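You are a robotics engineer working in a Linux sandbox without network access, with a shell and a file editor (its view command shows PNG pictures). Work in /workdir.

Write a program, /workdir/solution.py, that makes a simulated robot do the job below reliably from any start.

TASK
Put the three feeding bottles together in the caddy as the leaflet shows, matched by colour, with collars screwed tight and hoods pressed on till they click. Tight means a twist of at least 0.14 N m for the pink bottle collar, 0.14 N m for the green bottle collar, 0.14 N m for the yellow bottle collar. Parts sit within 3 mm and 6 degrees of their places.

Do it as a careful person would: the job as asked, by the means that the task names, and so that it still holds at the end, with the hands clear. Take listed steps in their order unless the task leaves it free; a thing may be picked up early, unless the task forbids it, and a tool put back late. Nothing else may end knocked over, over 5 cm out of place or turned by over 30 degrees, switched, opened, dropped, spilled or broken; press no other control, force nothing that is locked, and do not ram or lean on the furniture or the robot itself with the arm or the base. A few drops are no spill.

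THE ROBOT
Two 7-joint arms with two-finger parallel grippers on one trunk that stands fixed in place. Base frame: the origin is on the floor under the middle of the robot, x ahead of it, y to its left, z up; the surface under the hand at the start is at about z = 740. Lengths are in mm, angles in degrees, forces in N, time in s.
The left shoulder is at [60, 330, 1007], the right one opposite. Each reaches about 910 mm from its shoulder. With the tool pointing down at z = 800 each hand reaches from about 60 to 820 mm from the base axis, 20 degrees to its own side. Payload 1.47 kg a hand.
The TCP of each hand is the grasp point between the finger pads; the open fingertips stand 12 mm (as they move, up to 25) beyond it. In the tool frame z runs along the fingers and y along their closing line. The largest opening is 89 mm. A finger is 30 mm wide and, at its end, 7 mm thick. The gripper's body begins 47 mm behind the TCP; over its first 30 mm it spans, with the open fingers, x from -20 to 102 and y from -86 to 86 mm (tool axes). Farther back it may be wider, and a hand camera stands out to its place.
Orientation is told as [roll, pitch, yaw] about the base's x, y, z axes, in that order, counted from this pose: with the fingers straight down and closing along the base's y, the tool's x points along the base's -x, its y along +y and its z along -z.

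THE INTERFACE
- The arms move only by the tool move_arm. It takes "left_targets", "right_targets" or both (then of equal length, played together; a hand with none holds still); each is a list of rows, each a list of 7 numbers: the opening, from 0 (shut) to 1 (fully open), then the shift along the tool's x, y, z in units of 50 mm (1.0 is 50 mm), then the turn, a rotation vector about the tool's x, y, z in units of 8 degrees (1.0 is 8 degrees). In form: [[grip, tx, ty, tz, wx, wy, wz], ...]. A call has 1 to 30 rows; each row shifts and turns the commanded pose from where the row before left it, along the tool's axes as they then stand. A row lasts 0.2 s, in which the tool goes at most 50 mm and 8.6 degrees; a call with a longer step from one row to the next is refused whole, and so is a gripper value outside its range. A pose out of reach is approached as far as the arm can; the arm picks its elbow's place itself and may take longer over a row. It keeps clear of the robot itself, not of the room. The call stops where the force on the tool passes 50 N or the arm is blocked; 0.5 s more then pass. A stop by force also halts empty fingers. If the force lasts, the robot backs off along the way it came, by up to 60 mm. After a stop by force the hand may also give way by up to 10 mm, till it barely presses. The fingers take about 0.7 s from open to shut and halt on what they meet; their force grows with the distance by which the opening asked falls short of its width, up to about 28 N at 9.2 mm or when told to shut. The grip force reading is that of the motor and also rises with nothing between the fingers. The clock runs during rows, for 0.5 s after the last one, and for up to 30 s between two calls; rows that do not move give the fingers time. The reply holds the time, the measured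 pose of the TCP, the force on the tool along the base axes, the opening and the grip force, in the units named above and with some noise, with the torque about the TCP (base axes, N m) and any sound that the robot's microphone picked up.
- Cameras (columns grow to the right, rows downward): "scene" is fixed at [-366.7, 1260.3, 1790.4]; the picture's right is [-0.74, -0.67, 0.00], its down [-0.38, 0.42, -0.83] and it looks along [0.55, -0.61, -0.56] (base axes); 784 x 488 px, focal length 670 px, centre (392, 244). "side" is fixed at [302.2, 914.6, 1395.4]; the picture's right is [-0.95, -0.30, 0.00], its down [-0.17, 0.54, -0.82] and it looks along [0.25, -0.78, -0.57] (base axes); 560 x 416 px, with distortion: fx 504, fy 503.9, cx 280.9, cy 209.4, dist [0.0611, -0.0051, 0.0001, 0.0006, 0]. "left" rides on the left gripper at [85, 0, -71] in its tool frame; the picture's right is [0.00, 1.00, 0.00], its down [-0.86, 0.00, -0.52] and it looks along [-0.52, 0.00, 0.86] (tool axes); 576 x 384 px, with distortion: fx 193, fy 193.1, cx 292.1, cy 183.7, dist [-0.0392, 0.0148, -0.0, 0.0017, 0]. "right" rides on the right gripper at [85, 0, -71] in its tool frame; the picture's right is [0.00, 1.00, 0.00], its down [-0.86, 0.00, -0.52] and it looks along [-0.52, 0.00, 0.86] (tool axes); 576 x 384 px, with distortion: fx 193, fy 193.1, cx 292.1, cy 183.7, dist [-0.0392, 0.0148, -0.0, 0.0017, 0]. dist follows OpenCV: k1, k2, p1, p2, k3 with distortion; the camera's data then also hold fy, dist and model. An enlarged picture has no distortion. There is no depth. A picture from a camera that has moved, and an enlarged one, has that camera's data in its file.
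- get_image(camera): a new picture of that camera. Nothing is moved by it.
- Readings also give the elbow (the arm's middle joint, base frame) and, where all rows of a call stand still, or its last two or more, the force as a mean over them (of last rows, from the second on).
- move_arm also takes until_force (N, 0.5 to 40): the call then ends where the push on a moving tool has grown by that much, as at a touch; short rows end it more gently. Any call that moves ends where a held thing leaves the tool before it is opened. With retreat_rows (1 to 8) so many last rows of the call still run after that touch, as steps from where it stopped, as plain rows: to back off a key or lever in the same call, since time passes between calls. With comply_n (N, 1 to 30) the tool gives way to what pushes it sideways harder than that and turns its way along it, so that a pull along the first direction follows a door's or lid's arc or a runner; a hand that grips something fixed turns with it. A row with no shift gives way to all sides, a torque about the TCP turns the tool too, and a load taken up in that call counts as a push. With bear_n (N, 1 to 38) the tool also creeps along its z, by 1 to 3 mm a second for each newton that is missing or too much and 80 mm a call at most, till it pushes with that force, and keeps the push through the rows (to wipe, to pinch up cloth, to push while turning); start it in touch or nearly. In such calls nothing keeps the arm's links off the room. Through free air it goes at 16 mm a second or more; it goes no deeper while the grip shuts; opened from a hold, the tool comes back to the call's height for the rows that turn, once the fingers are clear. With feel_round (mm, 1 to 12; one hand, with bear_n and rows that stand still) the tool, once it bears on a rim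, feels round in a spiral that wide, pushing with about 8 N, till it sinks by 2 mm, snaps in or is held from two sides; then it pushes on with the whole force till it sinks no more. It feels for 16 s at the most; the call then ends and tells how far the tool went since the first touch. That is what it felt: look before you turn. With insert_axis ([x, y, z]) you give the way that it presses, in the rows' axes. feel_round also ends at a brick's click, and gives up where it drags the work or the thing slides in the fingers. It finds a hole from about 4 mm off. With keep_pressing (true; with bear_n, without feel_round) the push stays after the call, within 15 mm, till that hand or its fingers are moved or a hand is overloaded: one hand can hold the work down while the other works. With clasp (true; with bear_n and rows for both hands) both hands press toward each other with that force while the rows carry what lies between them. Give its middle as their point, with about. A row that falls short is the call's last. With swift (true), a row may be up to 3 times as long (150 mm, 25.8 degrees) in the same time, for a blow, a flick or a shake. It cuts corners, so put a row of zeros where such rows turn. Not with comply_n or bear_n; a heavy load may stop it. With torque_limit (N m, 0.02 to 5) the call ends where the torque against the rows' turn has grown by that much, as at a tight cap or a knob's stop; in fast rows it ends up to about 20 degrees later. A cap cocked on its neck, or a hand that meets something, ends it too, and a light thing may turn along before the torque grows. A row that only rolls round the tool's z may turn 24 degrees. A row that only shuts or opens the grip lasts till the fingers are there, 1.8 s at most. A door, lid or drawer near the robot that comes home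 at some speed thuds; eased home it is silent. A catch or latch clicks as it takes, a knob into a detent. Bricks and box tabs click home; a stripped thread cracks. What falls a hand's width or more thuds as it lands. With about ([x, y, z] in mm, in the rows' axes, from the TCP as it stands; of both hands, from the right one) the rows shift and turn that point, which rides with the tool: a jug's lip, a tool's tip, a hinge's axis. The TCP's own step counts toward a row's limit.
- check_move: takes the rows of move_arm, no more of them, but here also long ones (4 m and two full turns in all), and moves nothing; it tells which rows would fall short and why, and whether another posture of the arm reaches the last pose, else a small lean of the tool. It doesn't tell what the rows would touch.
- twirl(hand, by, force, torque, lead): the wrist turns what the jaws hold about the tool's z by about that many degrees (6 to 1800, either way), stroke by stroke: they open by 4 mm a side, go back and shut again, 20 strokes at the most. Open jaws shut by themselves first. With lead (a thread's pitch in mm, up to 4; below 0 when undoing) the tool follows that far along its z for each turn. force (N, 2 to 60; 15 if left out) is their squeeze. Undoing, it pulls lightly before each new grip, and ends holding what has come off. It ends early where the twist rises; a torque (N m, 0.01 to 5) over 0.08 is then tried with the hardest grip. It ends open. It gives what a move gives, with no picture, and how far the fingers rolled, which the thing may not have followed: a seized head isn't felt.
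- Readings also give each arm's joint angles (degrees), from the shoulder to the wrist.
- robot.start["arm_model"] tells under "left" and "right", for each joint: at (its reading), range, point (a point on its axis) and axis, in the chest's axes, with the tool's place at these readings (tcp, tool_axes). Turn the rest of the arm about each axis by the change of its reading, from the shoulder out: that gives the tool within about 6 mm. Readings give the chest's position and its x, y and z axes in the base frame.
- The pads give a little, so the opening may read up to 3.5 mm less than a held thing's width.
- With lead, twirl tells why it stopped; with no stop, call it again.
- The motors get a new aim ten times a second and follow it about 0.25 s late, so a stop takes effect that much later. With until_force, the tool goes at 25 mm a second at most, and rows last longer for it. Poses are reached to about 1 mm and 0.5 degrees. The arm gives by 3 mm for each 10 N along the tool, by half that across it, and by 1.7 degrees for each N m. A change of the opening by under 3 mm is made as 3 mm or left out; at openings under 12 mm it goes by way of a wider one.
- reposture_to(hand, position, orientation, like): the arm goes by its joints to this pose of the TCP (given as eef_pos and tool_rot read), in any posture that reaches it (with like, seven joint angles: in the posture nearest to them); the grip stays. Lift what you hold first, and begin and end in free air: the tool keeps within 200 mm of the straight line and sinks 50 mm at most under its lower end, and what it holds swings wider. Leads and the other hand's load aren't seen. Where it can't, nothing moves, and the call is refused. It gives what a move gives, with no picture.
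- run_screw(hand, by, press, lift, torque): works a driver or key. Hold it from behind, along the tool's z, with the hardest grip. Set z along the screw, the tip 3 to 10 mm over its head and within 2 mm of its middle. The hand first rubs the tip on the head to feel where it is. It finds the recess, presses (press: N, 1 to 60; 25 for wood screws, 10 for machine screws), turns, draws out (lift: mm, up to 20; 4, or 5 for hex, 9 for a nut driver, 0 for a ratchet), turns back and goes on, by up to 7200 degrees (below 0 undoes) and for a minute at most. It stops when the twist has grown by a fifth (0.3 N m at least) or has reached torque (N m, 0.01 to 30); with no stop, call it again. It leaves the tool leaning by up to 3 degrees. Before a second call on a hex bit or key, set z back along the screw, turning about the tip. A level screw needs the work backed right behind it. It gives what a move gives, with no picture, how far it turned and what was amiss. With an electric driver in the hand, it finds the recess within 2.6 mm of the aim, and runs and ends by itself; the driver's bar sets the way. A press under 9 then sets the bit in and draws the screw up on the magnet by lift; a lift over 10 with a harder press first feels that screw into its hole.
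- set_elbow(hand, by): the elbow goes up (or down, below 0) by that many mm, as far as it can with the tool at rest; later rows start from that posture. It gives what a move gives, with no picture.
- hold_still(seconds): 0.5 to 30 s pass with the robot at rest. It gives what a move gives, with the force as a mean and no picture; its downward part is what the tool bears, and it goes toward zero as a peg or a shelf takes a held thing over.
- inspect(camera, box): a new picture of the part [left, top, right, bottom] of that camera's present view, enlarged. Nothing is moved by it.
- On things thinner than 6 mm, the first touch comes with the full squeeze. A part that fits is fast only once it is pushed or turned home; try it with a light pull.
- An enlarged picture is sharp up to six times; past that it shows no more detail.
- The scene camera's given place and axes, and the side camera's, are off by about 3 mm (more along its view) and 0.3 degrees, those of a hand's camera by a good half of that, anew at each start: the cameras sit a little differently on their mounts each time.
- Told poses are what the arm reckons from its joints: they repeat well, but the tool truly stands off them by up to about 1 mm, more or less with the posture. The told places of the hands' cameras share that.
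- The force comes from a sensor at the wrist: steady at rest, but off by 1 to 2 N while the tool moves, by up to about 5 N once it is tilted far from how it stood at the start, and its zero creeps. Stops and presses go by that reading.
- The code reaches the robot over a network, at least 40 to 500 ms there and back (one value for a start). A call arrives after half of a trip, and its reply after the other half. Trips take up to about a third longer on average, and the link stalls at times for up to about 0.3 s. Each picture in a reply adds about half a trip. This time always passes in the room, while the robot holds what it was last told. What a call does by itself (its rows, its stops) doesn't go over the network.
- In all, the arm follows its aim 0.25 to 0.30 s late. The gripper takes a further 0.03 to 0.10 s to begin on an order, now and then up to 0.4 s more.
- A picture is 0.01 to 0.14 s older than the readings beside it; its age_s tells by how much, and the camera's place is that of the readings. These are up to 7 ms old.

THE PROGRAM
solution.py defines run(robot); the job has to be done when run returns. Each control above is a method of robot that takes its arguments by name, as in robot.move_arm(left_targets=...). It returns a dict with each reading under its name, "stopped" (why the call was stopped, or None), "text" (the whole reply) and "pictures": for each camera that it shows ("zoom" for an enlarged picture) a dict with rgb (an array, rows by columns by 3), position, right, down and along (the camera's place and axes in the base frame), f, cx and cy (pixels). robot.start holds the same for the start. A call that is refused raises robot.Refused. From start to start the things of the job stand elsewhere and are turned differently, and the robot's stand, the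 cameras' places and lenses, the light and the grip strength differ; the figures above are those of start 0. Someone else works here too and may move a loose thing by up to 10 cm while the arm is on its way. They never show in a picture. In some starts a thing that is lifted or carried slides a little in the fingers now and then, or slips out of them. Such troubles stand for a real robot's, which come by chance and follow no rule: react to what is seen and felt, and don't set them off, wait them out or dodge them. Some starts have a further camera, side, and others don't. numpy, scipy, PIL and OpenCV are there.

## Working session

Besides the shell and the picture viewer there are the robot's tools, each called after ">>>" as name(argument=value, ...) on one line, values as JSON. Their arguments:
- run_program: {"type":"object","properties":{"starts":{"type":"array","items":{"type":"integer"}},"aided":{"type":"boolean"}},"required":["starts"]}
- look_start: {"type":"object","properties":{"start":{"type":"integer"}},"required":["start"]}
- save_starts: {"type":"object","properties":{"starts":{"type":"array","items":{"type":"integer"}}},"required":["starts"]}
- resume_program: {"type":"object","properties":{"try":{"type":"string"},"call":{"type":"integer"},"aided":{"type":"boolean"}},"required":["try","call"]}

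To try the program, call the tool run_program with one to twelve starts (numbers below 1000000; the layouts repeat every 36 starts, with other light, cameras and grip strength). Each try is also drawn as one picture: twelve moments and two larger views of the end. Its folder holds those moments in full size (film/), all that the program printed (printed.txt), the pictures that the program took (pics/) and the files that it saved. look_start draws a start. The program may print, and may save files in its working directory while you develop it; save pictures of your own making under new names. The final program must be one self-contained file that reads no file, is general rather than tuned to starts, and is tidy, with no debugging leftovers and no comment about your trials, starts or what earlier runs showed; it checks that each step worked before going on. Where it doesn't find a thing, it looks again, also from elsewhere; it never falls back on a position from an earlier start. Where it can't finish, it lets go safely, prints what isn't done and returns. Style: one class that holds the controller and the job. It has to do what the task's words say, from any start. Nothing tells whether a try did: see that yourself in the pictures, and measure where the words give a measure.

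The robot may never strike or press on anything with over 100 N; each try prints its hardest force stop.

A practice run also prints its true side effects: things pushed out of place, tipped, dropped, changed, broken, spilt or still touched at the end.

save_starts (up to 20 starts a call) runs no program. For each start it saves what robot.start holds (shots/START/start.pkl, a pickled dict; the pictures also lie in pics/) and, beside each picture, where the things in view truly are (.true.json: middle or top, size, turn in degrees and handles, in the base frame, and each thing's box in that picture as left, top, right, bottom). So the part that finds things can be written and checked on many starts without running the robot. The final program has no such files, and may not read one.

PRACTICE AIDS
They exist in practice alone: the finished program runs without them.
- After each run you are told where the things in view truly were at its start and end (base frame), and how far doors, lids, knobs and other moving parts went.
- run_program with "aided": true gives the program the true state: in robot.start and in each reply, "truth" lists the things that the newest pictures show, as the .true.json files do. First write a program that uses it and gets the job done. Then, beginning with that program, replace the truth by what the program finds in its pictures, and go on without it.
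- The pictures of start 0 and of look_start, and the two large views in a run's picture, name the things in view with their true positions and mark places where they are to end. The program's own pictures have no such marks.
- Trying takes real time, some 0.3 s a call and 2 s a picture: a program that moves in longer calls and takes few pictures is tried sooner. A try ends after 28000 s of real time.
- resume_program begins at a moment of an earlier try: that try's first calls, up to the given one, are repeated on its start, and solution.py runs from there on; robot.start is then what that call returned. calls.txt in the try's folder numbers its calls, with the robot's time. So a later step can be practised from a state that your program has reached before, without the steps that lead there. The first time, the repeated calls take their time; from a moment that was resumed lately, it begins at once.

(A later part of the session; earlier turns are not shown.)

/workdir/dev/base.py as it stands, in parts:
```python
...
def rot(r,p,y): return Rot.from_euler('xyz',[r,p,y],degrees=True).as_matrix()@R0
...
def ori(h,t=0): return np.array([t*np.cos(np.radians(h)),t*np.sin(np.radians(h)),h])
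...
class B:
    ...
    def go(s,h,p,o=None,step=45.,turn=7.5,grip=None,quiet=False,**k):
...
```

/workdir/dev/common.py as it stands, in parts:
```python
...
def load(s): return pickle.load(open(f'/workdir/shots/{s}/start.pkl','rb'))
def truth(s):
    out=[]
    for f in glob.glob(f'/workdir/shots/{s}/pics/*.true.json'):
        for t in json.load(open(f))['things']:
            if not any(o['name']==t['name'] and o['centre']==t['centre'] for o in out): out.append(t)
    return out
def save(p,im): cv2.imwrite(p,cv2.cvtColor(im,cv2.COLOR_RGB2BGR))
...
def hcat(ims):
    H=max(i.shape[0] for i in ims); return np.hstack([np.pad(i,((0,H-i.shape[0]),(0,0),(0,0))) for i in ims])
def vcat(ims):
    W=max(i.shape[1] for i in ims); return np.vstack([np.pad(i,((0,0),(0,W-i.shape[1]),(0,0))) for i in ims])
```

```bash
cd /workdir; cat solution.py; cat dev/mont.py; ls shots/0 shots/0/pics; cat shots/0/pics/*right.json; head -c 1500 shots/0/pics/*scene.true.json
```

```text
import numpy as np, cv2, time
np.set_printoptions(suppress=True)
from scipy.spatial.transform import Rotation as Rot
R0=np.diag([-1.,1,-1]); D=np.diag([1.,-1,-1])
SH={'left':np.array([60,330,1007.]),'right':np.array([60,-330,1007.])}
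def rot(r,p,y): return Rot.from_euler('xyz',[r,p,y],degrees=True).as_matrix()@R0
def mat(o): return (Rot.from_rotvec([o[1],-o[0],0],degrees=True)*Rot.from_euler('z',o[2],degrees=True)).as_matrix()@D
def ori(h,t=0): return np.array([t*np.cos(np.radians(h)),t*np.sin(np.radians(h)),h])
def unmat(R,near):
    z=R[:,2]; a=np.degrees(np.arctan2(np.hypot(z[0],z[1]),-z[2])); l=z[:2]/max(np.hypot(z[0],z[1]),1e-9)*a
    x=Rot.from_rotvec([l[1],-l[0],0],degrees=True).inv().apply(R[:,0]); h=np.degrees(np.arctan2(x[1],x[0]))
    return np.array([l[0],l[1],near+(h-near+180)%360-180])
class B:
    def __init__(s,robot):
        s.r=robot; s.last=robot.hold_still(seconds=.5); s.grip={'left':1.,'right':1.}
        s.cmd={h:s.pose(h) for h in s.grip}
        for h in s.grip:
            if s.last[h+'_opening']<80: s.grip[h]=0. if s.last[h+'_grasp_force']>5 else s.last[h+'_opening']/89
    def pose(s,h):
        p=np.array(s.last[h+'_eef_pos'],float); d=p-SH[h]
        near=np.degrees(np.arctan2(d[1],d[0]))+(1 if h=='left' else -1)*s.last[h+'_joint angles'][6]
        return p, unmat(rot(*s.last[h+'_tool_rot']),near)
    def rows(s,h,p,o,step=45.,turn=8.,grip=None):
        p0,o0=s.cmd[h]; p=np.array(p,float)
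        n=max(1,int(np.ceil(max(np.linalg.norm(p-p0)/step,np.linalg.norm(o-o0)/turn))))
        g=s.grip[h] if grip is None else grip
        s.grip[h]=g
        out=[]
        for i in range(n):
            Ri=mat(o0+(o-o0)*i/n); Rj=mat(o0+(o-o0)*(i+1)/n)
            out.append([g,*(Ri.T@(p-p0)/n/50),*(Rot.from_matrix(Ri.T@Rj).as_rotvec(degrees=True)/8)])
        return [[float(x) for x in r] for r in out]
    def go(s,h,p,o=None,step=45.,turn=7.5,grip=None,quiet=False,**k):
        if o is None: o=s.cmd[h][1]
        rows=s.rows(h,p,o,step,turn,grip)
        for i in range(0,len(rows),30):
            s.last=s.r.move_arm(**{h+'_targets':rows[i:i+30]},**k)
            if s.last['stopped']: break
        s.cmd[h]=(np.array(p,float),o)
        short=np.linalg.norm(s.pose(h)[0]-p)>5
        if s.last['stopped'] or k or short: s.cmd[h]=(s.pose(h)[0],o)
        if not quiet or s.last['stopped'] or short: s.show(h,'go',np.round(p,1))
        if short and not k: raise RuntimeError('short')
        return s.last
    def still(s,h,g=None,n=1,**k):
        if g is not None: s.grip[h]=g
        s.last=s.r.move_arm(**{h+'_targets':[[s.grip[h],0,0,0,0,0,0]]*n},**k); s.show(h,'grip',g); return s.last
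    def show(s,h,*a):
        L=s.last
        extra=[l for l in L['text'].split('\n') if not l.startswith(('time','left','right','chest'))]
        print(*a,'t',L['time'],L[h+'_eef_pos'],np.round(s.pose(h)[1],1),'F',L[h+'_force'],'M',L[h+'_moment'],'o',L[h+'_opening'],L[h+'_grasp_force'],str(extra)[:70] if extra else "")
    def true(s,*names):
        T=s.r.get_image(camera='side')['truth']
        print('   TRUE',*[(t['name'].split()[-1],*[int(x) for x in t['centre']],int(t['yaw']),t['tilt']) for t in T if any(n in t['name'] for n in names) and (t['centre'][2]>801 or 'caddy' in t['name'])])
    def zoom(s,cam,P,w):
        c=s.r.get_image(camera=cam)['pictures'][cam]
        u=proj(c,P); h=w*2/3; H,W=c['rgb'].shape[:2]
        u=np.clip(u,[w,h],[W-w,H-h])
        return s.r.inspect(camera=cam,box=[int(u[0]-w),int(u[1]-h),int(u[0]+w),int(u[1]+h)])
def proj(c,P):
    d=np.asarray(P,float)-c['position']; z=d@c['along']
    return np.array([c['cx']+c['f']*(d@c['right'])/z,c['cy']+c['f']*(d@c['down'])/z]).T
def run(robot):
    b=B(robot); h='right'; H=(525.5,3.3)
    b.still(h,.72)
    b.go(h,[*H,867+22.5],ori(0)); b.still(h,0); b.zoom(h,[*H,870],100)
    for f in (15,25,32):
        b.last=robot.move_arm(right_targets=[[0,0,0,0,0,0,0]]*3,bear_n=f,keep_pressing=True); b.show(h,'press',f)
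        b.last=robot.move_arm(right_targets=[[0,0,0,0,0,0,.5]]*7,bear_n=f,keep_pressing=True); b.show(h,'turn',f)
        b.true('green f','green bottle c','caddy')
    b.last=robot.move_arm(right_targets=[[0,0,0,-.7*f/50,0,0,0]]); b.show(h,'rest')
    b.last=robot.move_arm(right_targets=[[.72,0,0,0,0,0,0]]+[[.72,0,0,-.5,0,0,0]]*4); b.grip[h]=.72; b.cmd[h]=b.pose(h)
    b.go(h,[450,-300,1000],ori(0),quiet=True)
    h='left'; xy=(502,240)
    b.go(h,[*xy,1000],ori(0),grip=.9,quiet=True); b.go(h,[*xy,740+12+22],quiet=True)
    for g in (56,52,49,46,0): b.still(h,g/89)
    b.zoom(h,[*xy,765],120)
    b.go(h,[*xy,1000],quiet=True); b.go(h,[*H,1000],ori(-30),quiet=True); b.go(h,[*H,925]); b.zoom(h,[*H,900],120)
    b.go(h,[*H,880],step=2,until_force=4); b.true('green'); b.zoom('side',[*H,880],50)
    b.still(h,.75); b.true('green')
    b.go(h,[*H,960],quiet=True); b.still(h,0)
    b.go(h,[*H,925],step=2,until_force=4)
    for k in range(12):
        b.go(h,b.cmd[h][0]-[0,0,3])  if False else None
        b.last=robot.move_arm(left_targets=[[0,0,0,3/50,0,0,0]]); b.show(h,'push')
        if 'click' in b.last['text']: break
    b.last=robot.move_arm(left_targets=[[0,0,0,-.5,0,0,0]]*4); b.cmd[h]=b.pose(h); b.true('green'); b.zoom('side',[*H,880],50)
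    b.go(h,[450,350,1000],ori(0),quiet=True)
    h='right'; xy=(606,-304)
    for z,gs in ((740+30+24,(16,12,9,6,0)),(740+5+23,(34,31,28,25)),(740+.7+22.7,(42,39,36,33))):
        b.go(h,[*xy,850],ori(0),grip=.6,quiet=True); b.go(h,[*xy,z],step=15)
        for g in gs: b.still(h,g/89)
        b.zoom(h,[*xy,765],80)
        b.go(h,[*xy,900]); b.zoom(h,[*xy,870],80); print([(t['centre'],t['tilt']) for t in robot.get_image(camera='side')['truth'] if t['name']=='teat' and t['centre'][1]<-200])
        b.go(h,[*xy,z+2],step=15,quiet=True); b.still(h,.6)
import sys,cv2,numpy as np
# mont.py out cols scale files...
out,cols,sc=sys.argv[1],int(sys.argv[2]),float(sys.argv[3]); fs=sys.argv[4:]
ims=[cv2.imread(f) for f in fs]
ims=[cv2.resize(i,None,fx=sc,fy=sc,interpolation=cv2.INTER_AREA if sc<1 else cv2.INTER_CUBIC) for i in ims]
H=max(i.shape[0] for i in ims);W=max(i.shape[1] for i in ims)
rows=(len(ims)+cols-1)//cols
M=np.zeros((rows*H,cols*W,3),np.uint8)
for k,i in enumerate(ims):
    y,x=k//cols*H,k%cols*W; M[y:y+i.shape[0],x:x+i.shape[1]]=i
    cv2.putText(M,fs[k].split('/')[-1][:-4],(x+3,y+14),0,.45,(0,255,255),1)
cv2.imwrite(out,M)
shots/0:
pics
start.pkl

shots/0/pics:
000_left.json
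000_left.png
000_left.true.json
000_right.json
000_right.png
000_right.true.json
000_scene.json
000_scene.png
000_scene.true.json
000_side.json
000_side.png
000_side.true.json
{"position": [366.7, -97.6, 1072.6], "right": [0.0016, 1.0, -0.0016], "down": [0.8562, -0.0005, 0.5167], "along": [0.5167, -0.0022, -0.8562], "f": 193.0, "cx": 292.1, "cy": 183.7, "fy": 193.1, "dist": [-0.0392, 0.0148, -0.0, 0.0017, 0], "model": "radial", "age_s": 0.021}{"time_s": 0.0, "things": [{"name": "bottle caddy", "centre": [692.0, 168.0, 755.0], "size": [270.0, 80.0, 30.0], "yaw": -177.0, "tilt": 0, "foot_top_z": [740.0, 770.0], "box": [323, 223, 417, 278]}, {"name": "pink feeding bottle", "centre": [673.0, 521.0, 800.0], "size": [54.0, 54.0, 121.0], "yaw": 25.0, "tilt": 0, "foot_top_z": [740.0, 861.0], "box": [259, 273, 285, 325]}, {"name": "vent tube", "centre": [612.0, -38.0, 773.0], "size": [38.0, 38.0, 66.0], "yaw": 176.0, "tilt": 0, "foot_top_z": [740.0, 807.0], "box": [432, 212, 445, 234]}, {"name": "teat", "centre": [502.0, 256.0, 761.0], "size": [38.0, 38.0, 42.0], "yaw": 155.0, "tilt": 0, "foot_top_z": [740.0, 782.0], "box": [392, 283, 407, 301]}, {"name": "green feeding bottle", "centre": [678.0, 313.0, 800.0], "size": [54.0, 54.0, 121.0], "yaw": -85.0, "tilt": 0, "foot_top_z": [740.0, 861.0], "box": [322, 236, 345, 285]}, {"name": "vent tube", "centre": [726.0, 87.0, 773.0], "size": [38.0, 38.0, 66.0], "yaw": 180.0, "tilt": 0, "foot_top_z": [740.0, 807.0], "box": [373, 215, 386, 237]}, {"name": "teat", "centre": [502.0, 180.0, 761.0], "size": [38.0, 38.0, 42.0], "yaw": 146.0, "tilt": 0, "foot_top_z": [740.0, 782.0], "box": [412, 269, 426, 287]}, {"name": "yellow feeding bottle", "centre": [769.0, 401.0, 800.0], "size": [54.0, 54.0, 121.0], "yaw": -167.0, "tilt": 0, "foot_top_z":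 [740.0, 861.0], "box": [272, 237, 296, 286]}, {"name": "vent tube", "centre": [744.0, -132.0, 773.0], "size": [38.0, 38.0, 66.0], "yaw": -15.0, "
```

View /workdir/start0/pics/000_scene.png

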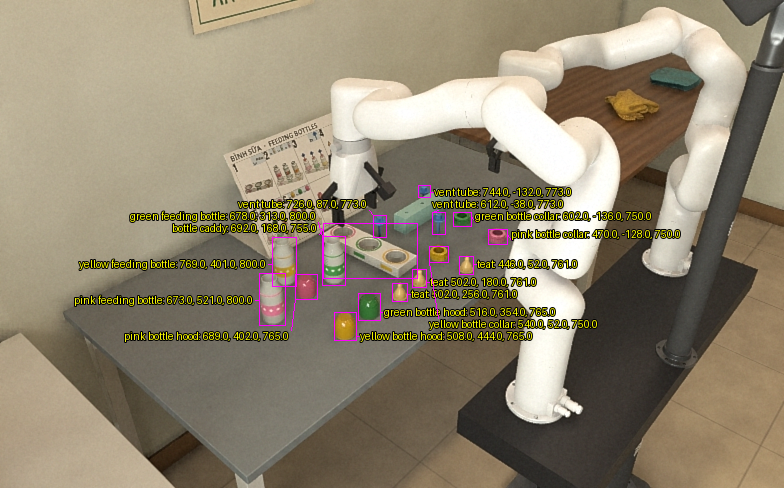

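```bash
cd /workdir; python dev/mont.py tmp/m.png 2 1.3 shots/0/pics/000_left.png shots/0/pics/000_right.png shots/3/pics/000_left.png shots/3/pics/000_right.png
```

```text
(no output)
```

View /workdir/tmp/m.png

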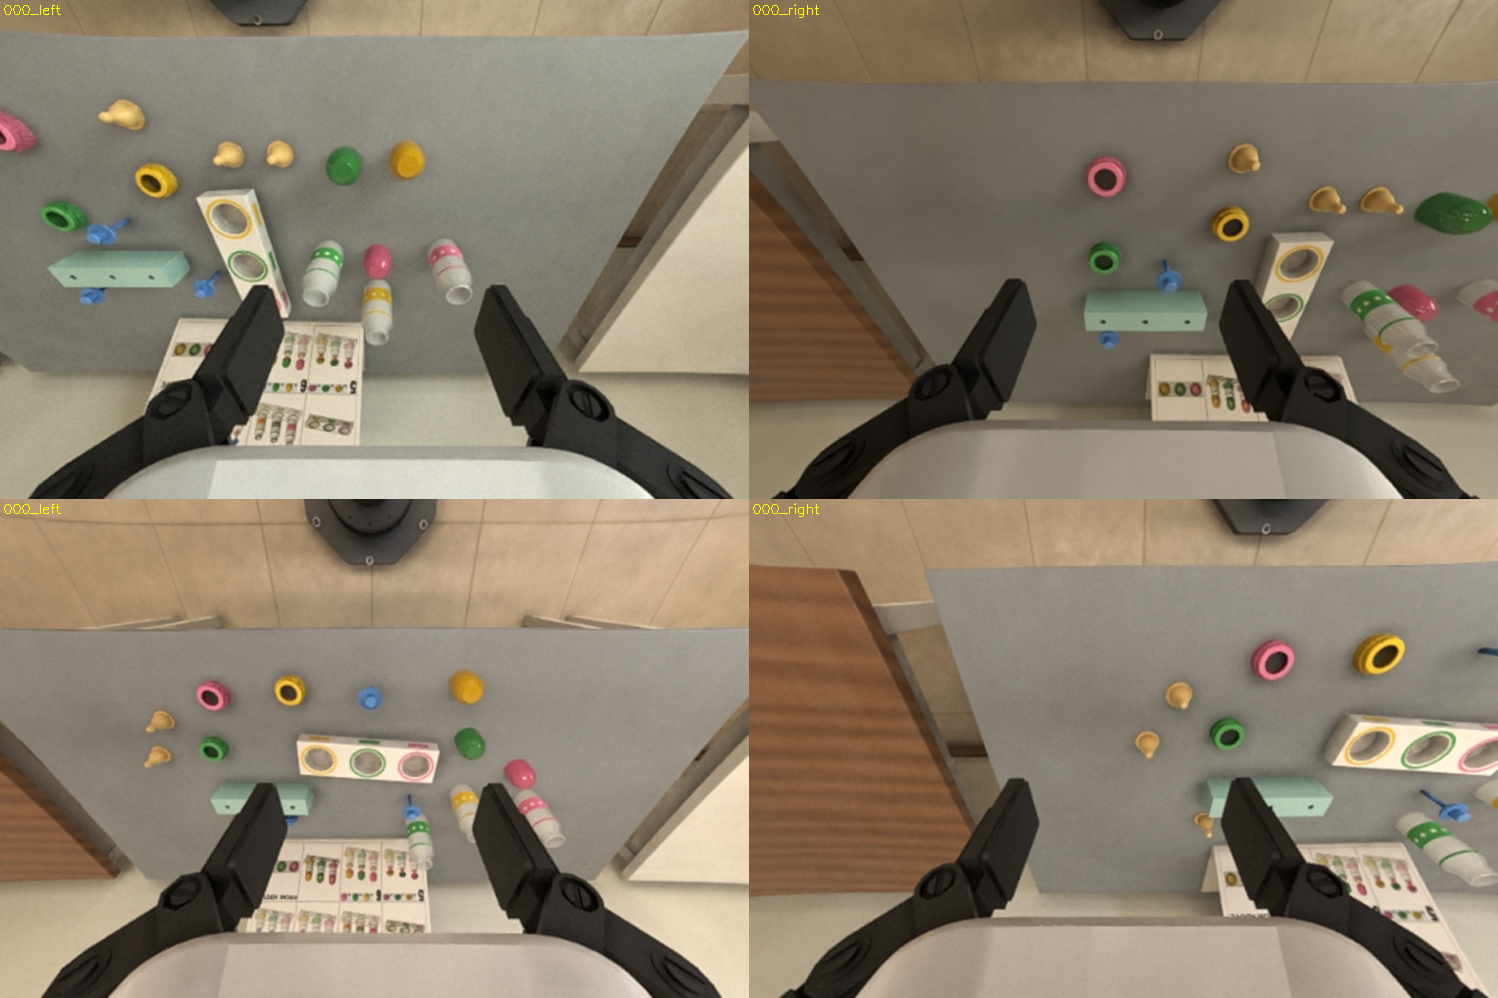

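```bash
cd /workdir; cat > /tmp/a.py <<'E'
import sys; sys.path.insert(0,'dev')
from common import *
from base import rot
for s in range(36):
    T=truth(s); S=load(s)
    lf=[(t['centre'],t['size'],t['yaw'],t['tilt'],t['foot_top_z']) for t in T if 'leaf' in t['name']]
    cad=[(t['centre'][:2],t['yaw']) for t in T if 'caddy' in t['name']]
    P=np.array([t['centre'] for t in T if 'leaf' not in t['name']])
    c=S['pictures']['left']; R=rot(*S['left_tool_rot'])
    print(s,len(P),cad,P[:,:2].min(0),P[:,:2].max(0),lf,S['left_eef_pos'],S['right_eef_pos'], np.round(R.T@(np.array(c['position'])-S['left_eef_pos']),1),c['f'],c['cx'],c['cy'])
E
python /tmp/a.py
```

```text
0 16 [([692.0, 168.0], -177.0)] [ 446. -136.] [769. 521.] [] [500.9, 405.3, 1059.6] [452.4, -97.6, 1002.4] [ 84.4   0.3 -70.5] 193.0 292.1 183.7
1 16 [([579.0, 44.0], 96.0)] [ 426. -396.] [776. 414.] [] [434.7, 158.3, 1069.7] [416.6, -200.6, 1075.7] [ 84.3  -0.1 -70.7] 193.0 292.1 183.7
2 16 [([675.0, 61.0], 12.0)] [ 474. -278.] [852. 408.] [] [436.5, 154.7, 1011.2] [403.8, -225.9, 1049.9] [ 84.4   0.3 -70.4] 193.0 292.1 183.7
3 16 [([601.0, 10.0], -95.0)] [ 450. -427.] [795. 370.] [] [390.1, 33.4, 1093.4] [468.0, -456.7, 1015.5] [ 84.2   0.1 -70.6] 193.0 292.1 183.7
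4 16 [([580.0, 100.0], -90.0)] [ 440. -309.] [800. 506.] [] [400.0, 232.5, 1073.2] [381.6, -89.0, 1080.7] [ 84.1   0.  -70.7] 193.0 292.1 183.7
5 16 [([614.0, 142.0], -92.0)] [ 427. -276.] [790. 474.] [] [371.3, 124.9, 1075.8] [428.1, -176.3, 1025.9] [ 84.8   0.2 -70.5] 193.0 292.1 183.7
6 16 [([529.0, 120.0], -90.0)] [ 405. -290.] [779. 424.] [] [353.1, 167.3, 1093.8] [476.8, -232.2, 1004.3] [ 84.4   0.2 -70.5] 193.0 292.1 183.7
7 16 [([452.0, 15.0], -87.0)] [ 332. -376.] [694. 386.] [] [440.2, 142.4, 1059.9] [413.0, -208.6, 1043.8] [ 84.2   0.2 -70.2] 193.0 292.1 183.7
8 16 [([588.0, -13.0], 13.0)] [ 466. -457.] [846. 345.] [] [381.4, 89.5, 1072.6] [392.7, -244.6, 1046.1] [ 84.3   0.2 -70.3] 193.0 292.1 183.7
9 16 [([542.0, 72.0], -87.0)] [ 421. -387.] [750. 516.] [] [607.0, 208.0, 984.7] [492.5, -266.8, 1020.0] [ 84.5  -0.2 -70.8] 193.0 292.1 183.7
10 16 [([538.0, -37.0], -80.0)] [ 372. -477.] [725. 268.] [] [458.7, 58.9, 998.1] [374.8, -270.4, 1093.9] [ 84.1  -0.2 -70.6] 193.0 292.1 183.7
11 16 [([649.0, 166.0], 103.0)] [ 467. -388.] [932. 478.] [] [409.4, 216.1, 1038.3] [455.7, -83.1, 1033.6] [ 84.5   0.  -70.5] 193.0 292.1 183.7
12 16 [([480.0, 150.0], -90.0)] [ 328. -248.] [757. 461.] [] [429.2, 172.9, 1011.1] [529.0, -256.4, 999.3] [ 84.3   0.  -70.7] 193.0 292.1 183.7
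13 16 [([490.0, 78.0], -2.0)] [ 292. -396.] [623. 405.] [] [459.7, 175.0, 987.3] [429.5, -173.1, 1049.9] [ 84.5   0.1 -70.6] 193.0 292.1 183.7
14 16 [([446.0, 122.0], -75.0)] [ 308. -327.] [690. 530.] [] [414.8, 204.0, 1076.8] [436.8, -152.2, 1012.4] [ 84.5  -0.1 -70.5] 193.0 292.1 183.7
15 16 [([536.0, 119.0], 94.0)] [ 412. -323.] [764. 484.] [] [542.2, 289.1, 1016.6] [381.3, -85.3, 1081.4] [ 84.5   0.1 -70.6] 193.0 292.1 183.7
16 16 [([538.0, 112.0], -93.0)] [ 386. -301.] [747. 493.] [] [407.8, 219.0, 1036.8] [445.3, -126.3, 1014.0] [ 84.5   0.1 -70.8] 193.0 292.1 183.7
17 16 [([559.0, 23.0], -92.0)] [ 423. -422.] [772. 334.] [] [379.6, 99.3, 1084.8] [391.5, -246.5, 1060.6] [ 84.7  -0.1 -70.4] 193.0 292.1 183.7
18 16 [([518.0, -107.0], 21.0)] [ 313. -429.] [669. 291.] [] [462.4, 19.0, 1056.6] [476.0, -380.0, 995.4] [ 84.7   0.5 -70.7] 193.0 292.1 183.7
19 16 [([649.0, -14.0], 179.0)] [ 493. -503.] [853. 294.] [] [462.3, 21.5, 1013.1] [443.9, -317.3, 1032.7] [ 84.5  -0.2 -70.7] 193.0 292.1 183.7
20 16 [([573.0, -11.0], -88.0)] [ 409. -462.] [822. 356.] [] [445.1, 123.6, 1006.2] [427.2, -294.8, 1031.4] [ 84.2   0.2 -70.7] 193.0 292.1 183.7
21 16 [([525.0, 3.0], -91.0)] [ 372. -388.] [822. 477.] [] [369.9, 127.9, 1077.5] [398.8, -234.8, 1083.8] [ 84.4   0.1 -70.8] 193.0 292.1 183.7
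22 16 [([420.0, 74.0], -4.0)] [ 290. -381.] [632. 437.] [] [438.7, 147.3, 1023.6] [415.9, -203.3, 1041.5] [ 84.4  -0.1 -70.6] 193.0 292.1 183.7
23 16 [([511.0, -1.0], -93.0)] [ 362. -431.] [749. 421.] [] [389.4, 39.9, 1093.8] [423.1, -325.4, 1072.5] [ 84.5   0.1 -70.3] 193.0 292.1 183.7
24 16 [([485.0, -73.0], -90.0)] [ 313. -439.] [681. 351.] [] [452.3, 100.6, 1023.2] [437.9, -244.1, 1012.3] [ 84.5   0.  -70.8] 193.0 292.1 183.7
25 16 [([500.0, -26.0], -88.0)] [ 372. -406.] [787. 352.] [] [380.7, 94.1, 1062.5] [396.3, -238.9, 1053.6] [ 84.6   0.1 -70.4] 193.0 292.1 183.7
26 16 [([464.0, 87.0], 2.0)] [ 316. -363.] [694. 453.] [] [416.8, 201.9, 1048.6] [440.5, -143.9, 1025.7] [ 84.6   0.1 -70.5] 193.0 292.1 183.7
27 16 [([684.0, -11.0], -91.0)] [ 517. -461.] [893. 438.] [] [462.8, 16.0, 1030.3] [446.8, -426.8, 1061.4] [ 84.4   0.  -70.8] 193.0 292.1 183.7
28 16 [([659.0, 87.0], 86.0)] [ 465. -281.] [816. 430.] [] [406.6, 220.8, 1062.3] [437.4, -149.4, 1043.0] [ 84.5   0.1 -70.5] 193.0 292.1 183.7
29 16 [([565.0, 5.0], -2.0)] [ 378. -372.] [768. 352.] [] [385.3, 69.3, 1073.4] [444.4, -241.2, 1004.9] [ 84.2   0.1 -70.5] 193.0 292.1 183.7
30 16 [([596.0, 26.0], -90.0)] [ 429. -388.] [804. 429.] [] [478.3, 131.9, 1007.3] [435.5, -304.0, 1010.5] [ 84.3   0.2 -70.3] 193.0 292.1 183.7
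31 16 [([595.0, 106.0], -86.0)] [ 434. -346.] [814. 454.] [] [370.4, 125.3, 1087.6] [434.1, -304.1, 1051.6] [ 84.4   0.3 -70.5] 193.0 292.1 183.7
32 16 [([504.0, -22.0], -98.0)] [ 359. -466.] [728. 262.] [] [381.6, 86.9, 1073.6] [404.3, -349.4, 1076.6] [ 84.2   0.3 -70.8] 193.0 292.1 183.7
33 16 [([560.0, -29.0], -97.0)] [ 371. -459.] [802. 342.] [] [379.3, 97.1, 1066.2] [382.2, -261.0, 1094.2] [ 84.5   0.1 -70.2] 193.0 292.1 183.7
34 16 [([518.0, -6.0], 1.0)] [ 378. -434.] [799. 378.] [] [451.8, 100.6, 1015.2] [414.7, -339.8, 1037.3] [ 84.6   0.4 -70.7] 193.0 292.1 183.7
35 16 [([500.0, 231.0], 5.0)] [ 377. -206.] [746. 503.] [] [373.4, 273.2, 1077.5] [441.8, -139.7, 1001.6] [ 84.3   0.1 -70.5] 193.0 292.1 183.7
```

```bash
cd /workdir; cp dev/base.py solution.py; cat >> solution.py <<'E'
import pickle
def run(robot):
    b=B(robot); out=[]
    def shot(h,box=(0,0,576,384)):
        r=robot.inspect(camera=h,box=list(box)); out.append((h,box,dict(r['pictures']['zoom']),b.last[h+'_eef_pos'],b.last[h+'_tool_rot'],b.last[h+'_joint angles']))
    for h,s in (('left',1),('right',-1)):
        b.go(h,[470,s*400,1070],ori(0),quiet=True); shot(h)
    for h,s in (('left',1),('right',-1)):
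        b.go(h,[470,s*110,1070],ori(0),quiet=True); shot(h); shot(h,(160,190,424,330))
        b.go(h,[590,s*110,1070],ori(0,33),quiet=True); shot(h)
        b.go(h,[590,s*400,1070],ori(0,33),quiet=True); shot(h)
    pickle.dump(out,open('survey.pkl','wb'))
E
```

```text
(no output)
```

>>> run_program(starts=[0,3,11,22])

```text
start 0: the program ran to its end; ended at 28 s after 19 calls; force stops 0; side effects: none; picture: runs/013_start0/film.png
truly, at the start (base frame, mm): bottle caddy middle [692.0, 168.0, 755.0], turned -177.0 degrees; pink feeding bottle middle [673.0, 521.0, 800.0], turned 25.0 degrees; vent tube middle [612.0, -38.0, 773.0], turned 176.0 degrees; teat middle [502.0, 256.0, 761.0], turned 155.0 degrees; green feeding bottle middle [678.0, 313.0, 800.0], turned -85.0 degrees; vent tube middle [726.0, 87.0, 773.0], turned 180.0 degrees; teat middle [502.0, 180.0, 761.0], turned 146.0 degrees; yellow feeding bottle middle [769.0, 401.0, 800.0], turned -167.0 degrees; vent tube middle [744.0, -132.0, 773.0], turned -15.0 degrees; teat middle [446.0, 52.0, 761.0], turned -29.0 degrees; pink bottle collar middle [470.0, -128.0, 750.0], turned 127.0 degrees; pink bottle hood middle [689.0, 402.0, 765.0], turned -165.0 degrees; green bottle collar middle [602.0, -136.0, 750.0], turned 17.0 degrees; green bottle hood middle [516.0, 354.0, 765.0], turned -83.0 degrees; yellow bottle collar middle [540.0, 52.0, 750.0], turned -108.0 degrees; yellow bottle hood middle [508.0, 444.0, 765.0], turned -26.0 degrees
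truly, at the end (base frame, mm): bottle caddy middle [692.0, 168.0, 755.0], turned -177.0 degrees; pink feeding bottle middle [673.0, 521.0, 800.0], turned 25.0 degrees; vent tube middle [612.0, -38.0, 773.0], turned 176.0 degrees; teat middle [502.0, 256.0, 761.0], turned 155.0 degrees; green feeding bottle middle [678.0, 313.0, 800.0], turned -85.0 degrees; vent tube middle [726.0, 87.0, 773.0], turned 180.0 degrees; teat middle [502.0, 180.0, 761.0], turned 146.0 degrees; yellow feeding bottle middle [769.0, 401.0, 800.0], turned -167.0 degrees; vent tube middle [744.0, -132.0, 773.0], turned -15.0 degrees; teat middle [446.0, 52.0, 761.0], turned -29.0 degrees; pink bottle collar middle [470.0, -128.0, 750.0], turned 127.0 degrees; pink bottle hood middle [689.0, 402.0, 765.0], turned -165.0 degrees; green bottle collar middle [602.0, -136.0, 750.0], turned 17.0 degrees; green bottle hood middle [516.0, 354.0, 765.0], turned -83.0 degrees; yellow bottle collar middle [540.0, 52.0, 750.0], turned -108.0 degrees; yellow bottle hood middle [508.0, 444.0, 765.0], turned -26.0 degrees

start 3: the program ran to its end; ended at 28 s after 19 calls; force stops 0; side effects: none; picture: runs/013_start3/film.png
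truly, at the start (base frame, mm): bottle caddy middle [601.0, 10.0, 755.0], turned -95.0 degrees; pink feeding bottle middle [721.0, 370.0, 800.0], turned -79.0 degrees; vent tube middle [457.0, 19.0, 773.0], turned 103.0 degrees; teat middle [519.0, -383.0, 761.0], turned -110.0 degrees; green feeding bottle middle [795.0, 123.0, 800.0], turned -43.0 degrees; vent tube middle [757.0, -180.0, 753.0], turned -92.0 degrees; teat middle [599.0, -427.0, 761.0], turned -172.0 degrees; yellow feeding bottle middle [703.0, 217.0, 800.0], turned 95.0 degrees; vent tube middle [714.0, 101.0, 773.0], turned 114.0 degrees; teat middle [785.0, -306.0, 761.0], turned -156.0 degrees; pink bottle collar middle [467.0, -264.0, 750.0], turned -76.0 degrees; pink bottle hood middle [637.0, 326.0, 765.0], turned -5.0 degrees; green bottle collar middle [581.0, -302.0, 750.0], turned -67.0 degrees; green bottle hood middle [562.0, 206.0, 765.0], turned 141.0 degrees; yellow bottle collar middle [459.0, -123.0, 750.0], turned 21.0 degrees; yellow bottle hood middle [450.0, 180.0, 765.0], turned 112.0 degrees
truly, at the end (base frame, mm): bottle caddy middle [601.0, 10.0, 755.0], turned -95.0 degrees; pink feeding bottle middle [721.0, 370.0, 800.0], turned -79.0 degrees; vent tube middle [457.0, 19.0, 773.0], turned 103.0 degrees; teat middle [519.0, -383.0, 761.0], turned -110.0 degrees; green feeding bottle middle [795.0, 123.0, 800.0], turned -43.0 degrees; vent tube middle [757.0, -180.0, 753.0], turned -92.0 degrees; teat middle [599.0, -427.0, 761.0], turned -172.0 degrees; yellow feeding bottle middle [703.0, 217.0, 800.0], turned 95.0 degrees; vent tube middle [714.0, 101.0, 773.0], turned 114.0 degrees; teat middle [785.0, -306.0, 761.0], turned -156.0 degrees; pink bottle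 collar middle [467.0, -264.0, 750.0], turned -76.0 degrees; pink bottle hood middle [637.0, 326.0, 765.0], turned -5.0 degrees; green bottle collar middle [581.0, -302.0, 750.0], turned -67.0 degrees; green bottle hood middle [562.0, 206.0, 765.0], turned 141.0 degrees; yellow bottle collar middle [459.0, -123.0, 750.0], turned 21.0 degrees; yellow bottle hood middle [450.0, 180.0, 765.0], turned 112.0 degrees

start 11: the program ran to its end; ended at 28 s after 19 calls; force stops 0; side effects: none; picture: runs/013_start11/film.png
truly, at the start (base frame, mm): bottle caddy middle [649.0, 166.0, 755.0], turned 103.0 degrees; pink feeding bottle middle [932.0, 310.0, 800.0], turned 69.0 degrees; vent tube middle [474.0, 3.0, 773.0], turned 162.0 degrees; teat middle [467.0, 191.0, 761.0], turned 128.0 degrees; green feeding bottle middle [810.0, 227.0, 800.0], turned -25.0 degrees; vent tube middle [596.0, -388.0, 773.0], turned -131.0 degrees; teat middle [566.0, -177.0, 761.0], turned -176.0 degrees; yellow feeding bottle middle [778.0, 389.0, 800.0], turned 111.0 degrees; vent tube middle [765.0, 53.0, 773.0], turned -47.0 degrees; teat middle [558.0, -10.0, 761.0], turned 177.0 degrees; pink bottle collar middle [644.0, -83.0, 750.0], turned -92.0 degrees; pink bottle hood middle [808.0, 478.0, 765.0], turned -96.0 degrees; green bottle collar middle [657.0, -183.0, 750.0], turned -52.0 degrees; green bottle hood middle [628.0, 352.0, 765.0], turned -86.0 degrees; yellow bottle collar middle [475.0, -68.0, 750.0], turned -93.0 degrees; yellow bottle hood middle [536.0, 365.0, 765.0], turned 40.0 degrees
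truly, at the end (base frame, mm): bottle caddy middle [649.0, 166.0, 755.0], turned 103.0 degrees; pink feeding bottle middle [932.0, 310.0, 800.0], turned 69.0 degrees; vent tube middle [474.0, 3.0, 773.0], turned 162.0 degrees; teat middle [467.0, 191.0, 761.0], turned 128.0 degrees; green feeding bottle middle [810.0, 227.0, 800.0], turned -25.0 degrees; vent tube middle [596.0, -388.0, 773.0], turned -131.0 degrees; teat middle [566.0, -177.0, 761.0], turned -176.0 degrees; yellow feeding bottle middle [778.0, 389.0, 800.0], turned 111.0 degrees; vent tube middle [765.0, 53.0, 773.0], turned -47.0 degrees; teat middle [558.0, -10.0, 761.0], turned 177.0 degrees; pink bottle collar middle [644.0, -83.0, 750.0], turned -92.0 degrees; pink bottle hood middle [808.0, 478.0, 765.0], turned -96.0 degrees; green bottle collar middle [657.0, -183.0, 750.0], turned -52.0 degrees; green bottle hood middle [628.0, 352.0, 765.0], turned -86.0 degrees; yellow bottle collar middle [475.0, -68.0, 750.0], turned -93.0 degrees; yellow bottle hood middle [536.0, 365.0, 765.0], turned 40.0 degrees

start 22: the program ran to its end; ended at 27 s after 19 calls; force stops 0; side effects: none; picture: runs/013_start22/film.png
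truly, at the start (base frame, mm): bottle caddy middle [420.0, 74.0, 755.0], turned -4.0 degrees; pink feeding bottle middle [544.0, 437.0, 800.0], turned -162.0 degrees; vent tube middle [417.0, 173.0, 773.0], turned -53.0 degrees; teat middle [474.0, -71.0, 761.0], turned 139.0 degrees; green feeding bottle middle [589.0, 195.0, 800.0], turned 101.0 degrees; vent tube middle [495.0, -146.0, 753.0], turned 106.0 degrees; teat middle [632.0, -78.0, 761.0], turned -113.0 degrees; yellow feeding bottle middle [569.0, 299.0, 800.0], turned 123.0 degrees; vent tube middle [445.0, -347.0, 773.0], turned 104.0 degrees; teat middle [624.0, 77.0, 761.0], turned 103.0 degrees; pink bottle collar middle [416.0, -276.0, 750.0], turned 0.0 degrees; pink bottle hood middle [408.0, 426.0, 765.0], turned -175.0 degrees; green bottle collar middle [290.0, -381.0, 750.0], turned 164.0 degrees; green bottle hood middle [458.0, 330.0, 765.0], turned -117.0 degrees; yellow bottle collar middle [390.0, -176.0, 750.0], turned -23.0 degrees; yellow bottle hood middle [338.0, 273.0, 765.0], turned -157.0 degrees
truly, at the end (base frame, mm): bottle caddy middle [420.0, 74.0, 755.0], turned -4.0 degrees; pink feeding bottle middle [544.0, 437.0, 800.0], turned -162.0 degrees; vent tube middle [417.0, 173.0, 773.0], turned -53.0 degrees; teat middle [474.0, -71.0, 761.0], turned 139.0 degrees; green feeding bottle middle [589.0, 195.0, 800.0], turned 101.0 degrees; vent tube middle [495.0, -146.0, 753.0], turned 106.0 degrees; teat middle [632.0, -78.0, 761.0], turned -113.0 degrees; yellow feeding bottle middle [569.0, 299.0, 800.0], turned 123.0 degrees; vent tube middle [445.0, -347.0, 773.0], turned 104.0 degrees; teat middle [624.0, 77.0, 761.0], turned 103.0 degrees; pink bottle collar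 middle [416.0, -276.0, 750.0], turned 0.0 degrees; pink bottle hood middle [408.0, 426.0, 765.0], turned -175.0 degrees; green bottle collar middle [290.0, -381.0, 750.0], turned 164.0 degrees; green bottle hood middle [458.0, 330.0, 765.0], turned -117.0 degrees; yellow bottle collar middle [390.0, -176.0, 750.0], turned -23.0 degrees; yellow bottle hood middle [338.0, 273.0, 765.0], turned -157.0 degrees
```

```bash
cd /workdir; cat > /tmp/a.py <<'E'
import sys; sys.path.insert(0,'dev')
from common import *
S=pickle.load(open('runs/013_start11/survey.pkl','rb'))
for h,box,c,p,r,j in S: print(h,box,c['rgb'].shape,c['f'],c['cx'],c['cy'],p,r,j, list(c.keys()) if box[0] else '')
ims=[cv2.resize(c['rgb'],(576,384)) for h,box,c,*_ in S]
save('tmp/m.png',vcat([hcat(ims[i:i+3]) for i in range(0,10,3)]))
E
python /tmp/a.py
```

```text
left (0, 0, 576, 384) (384, 576, 3) 188.3 293.4 183.5 [470.3, 400.6, 1069.4] [0.0, -0.1, -179.9] [37.8, -16.8, -40.9, 112.8, -11.1, 80.4, 0.2] 
right (0, 0, 576, 384) (384, 576, 3) 188.3 293.4 183.5 [469.8, -400.0, 1069.6] [0.2, -0.1, 179.7] [-4.5, -12.3, -4.5, 113.1, -1.2, 79.3, -8.4] 
left (0, 0, 576, 384) (384, 576, 3) 188.3 293.4 183.5 [470.0, 109.9, 1069.9] [-0.2, 0.0, -180.0] [47.4, -2.8, -18.5, 103.0, -1.0, 79.7, 29.1] 
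left (160, 190, 424, 330) (384, 576, 3) 410.5 289.7 25.3 [470.0, 109.9, 1069.9] [-0.2, 0.0, -180.0] [47.4, -2.8, -18.5, 103.0, -1.0, 79.7, 29.1] ['position', 'right', 'down', 'along', 'f', 'cx', 'cy', 'age_s', 'rgb']
left (0, 0, 576, 384) (384, 576, 3) 188.3 293.4 183.5 [589.7, 110.1, 1069.1] [-0.1, 32.9, -179.9] [43.9, -2.5, -17.3, 114.4, -23.4, 40.3, 40.8] 
left (0, 0, 576, 384) (384, 576, 3) 188.3 293.4 183.5 [589.6, 399.7, 1069.5] [0.1, 33.0, -180.0] [42.8, -17.6, -47.8, 125.2, -15.7, 34.5, 2.9] 
right (0, 0, 576, 384) (384, 576, 3) 188.3 293.4 183.5 [470.0, -109.1, 1069.7] [0.3, -0.1, 179.8] [10.3, -2.6, 17.6, 102.8, 0.6, 79.9, 28.0] 
right (160, 190, 424, 330) (384, 576, 3) 410.5 289.7 25.3 [470.0, -109.1, 1069.7] [0.3, -0.1, 179.8] [10.3, -2.6, 17.6, 102.8, 0.6, 79.9, 28.0] ['position', 'right', 'down', 'along', 'f', 'cx', 'cy', 'age_s', 'rgb']
right (0, 0, 576, 384) (384, 576, 3) 188.3 293.4 183.5 [589.6, -109.8, 1069.7] [0.0, 33.1, 179.8] [8.3, -2.6, 17.7, 114.7, -21.3, 39.5, 39.6] 
right (0, 0, 576, 384) (384, 576, 3) 188.3 293.4 183.5 [589.6, -400.3, 1069.9] [0.0, 33.2, 179.8] [1.4, -11.8, -9.6, 125.7, 4.8, 33.1, -11.6] 
```

View /workdir/tmp/m.png

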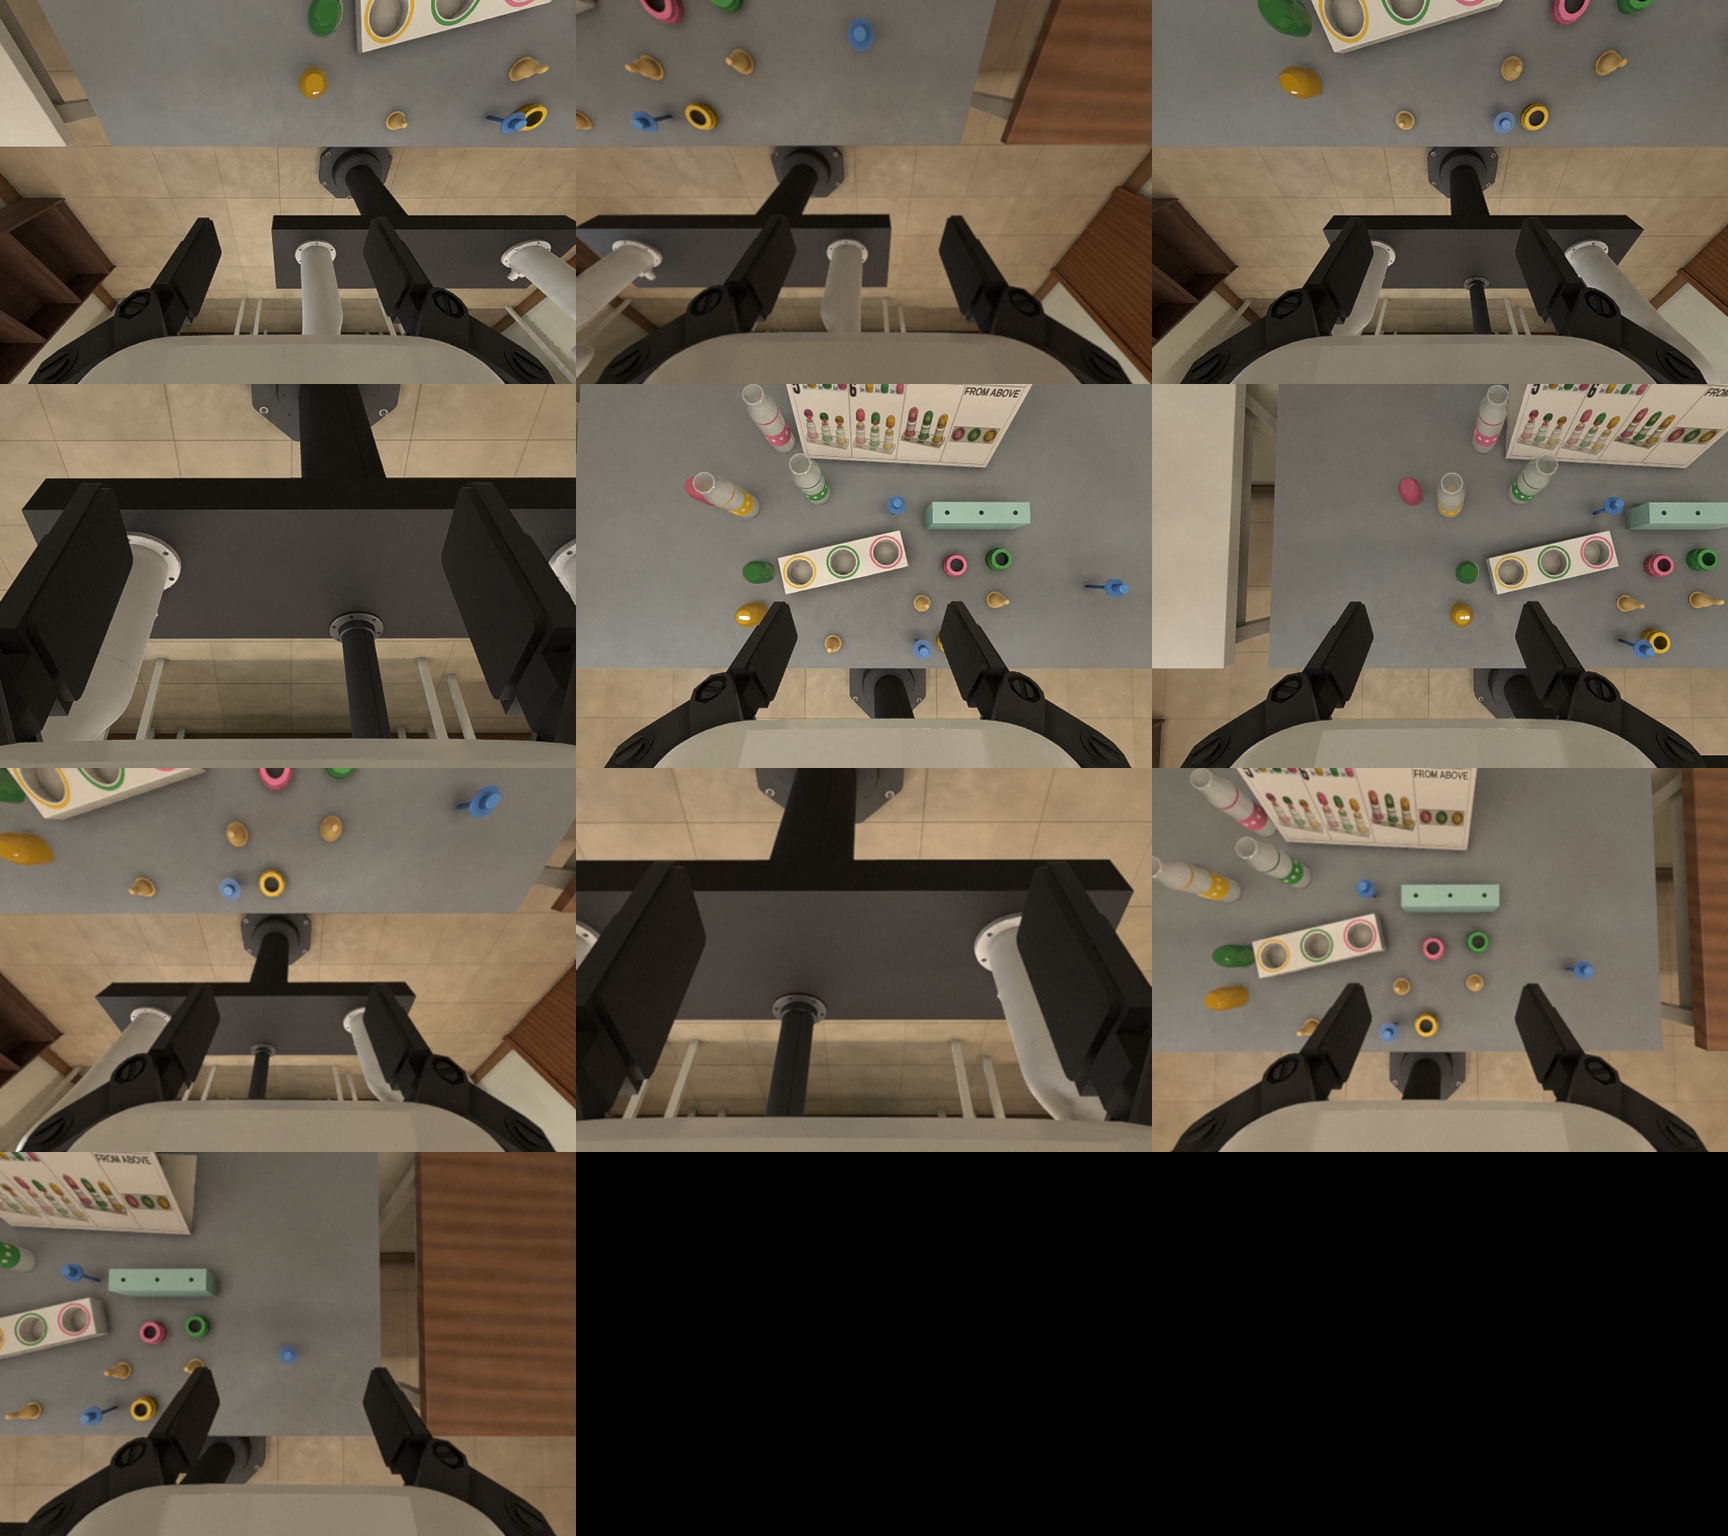

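```bash
cd /workdir; cat > /tmp/a.py <<'E'
import sys; sys.path.insert(0,'dev')
from common import *
S=pickle.load(open('runs/013_start22/survey.pkl','rb'))
cs=[{k:np.array(v) if isinstance(v,(list,tuple)) else v for k,v in c.items()} for h,box,c,*_ in S]
ims=[cv2.resize(cs[i]['rgb'],None,fx=1.5,fy=1.5,interpolation=cv2.INTER_CUBIC) for i in (4,8,5,9)]
save('tmp/m.png',vcat([hcat(ims[:2]),hcat(ims[2:])]))
E
python /tmp/a.py
```

```text
(no output)
```

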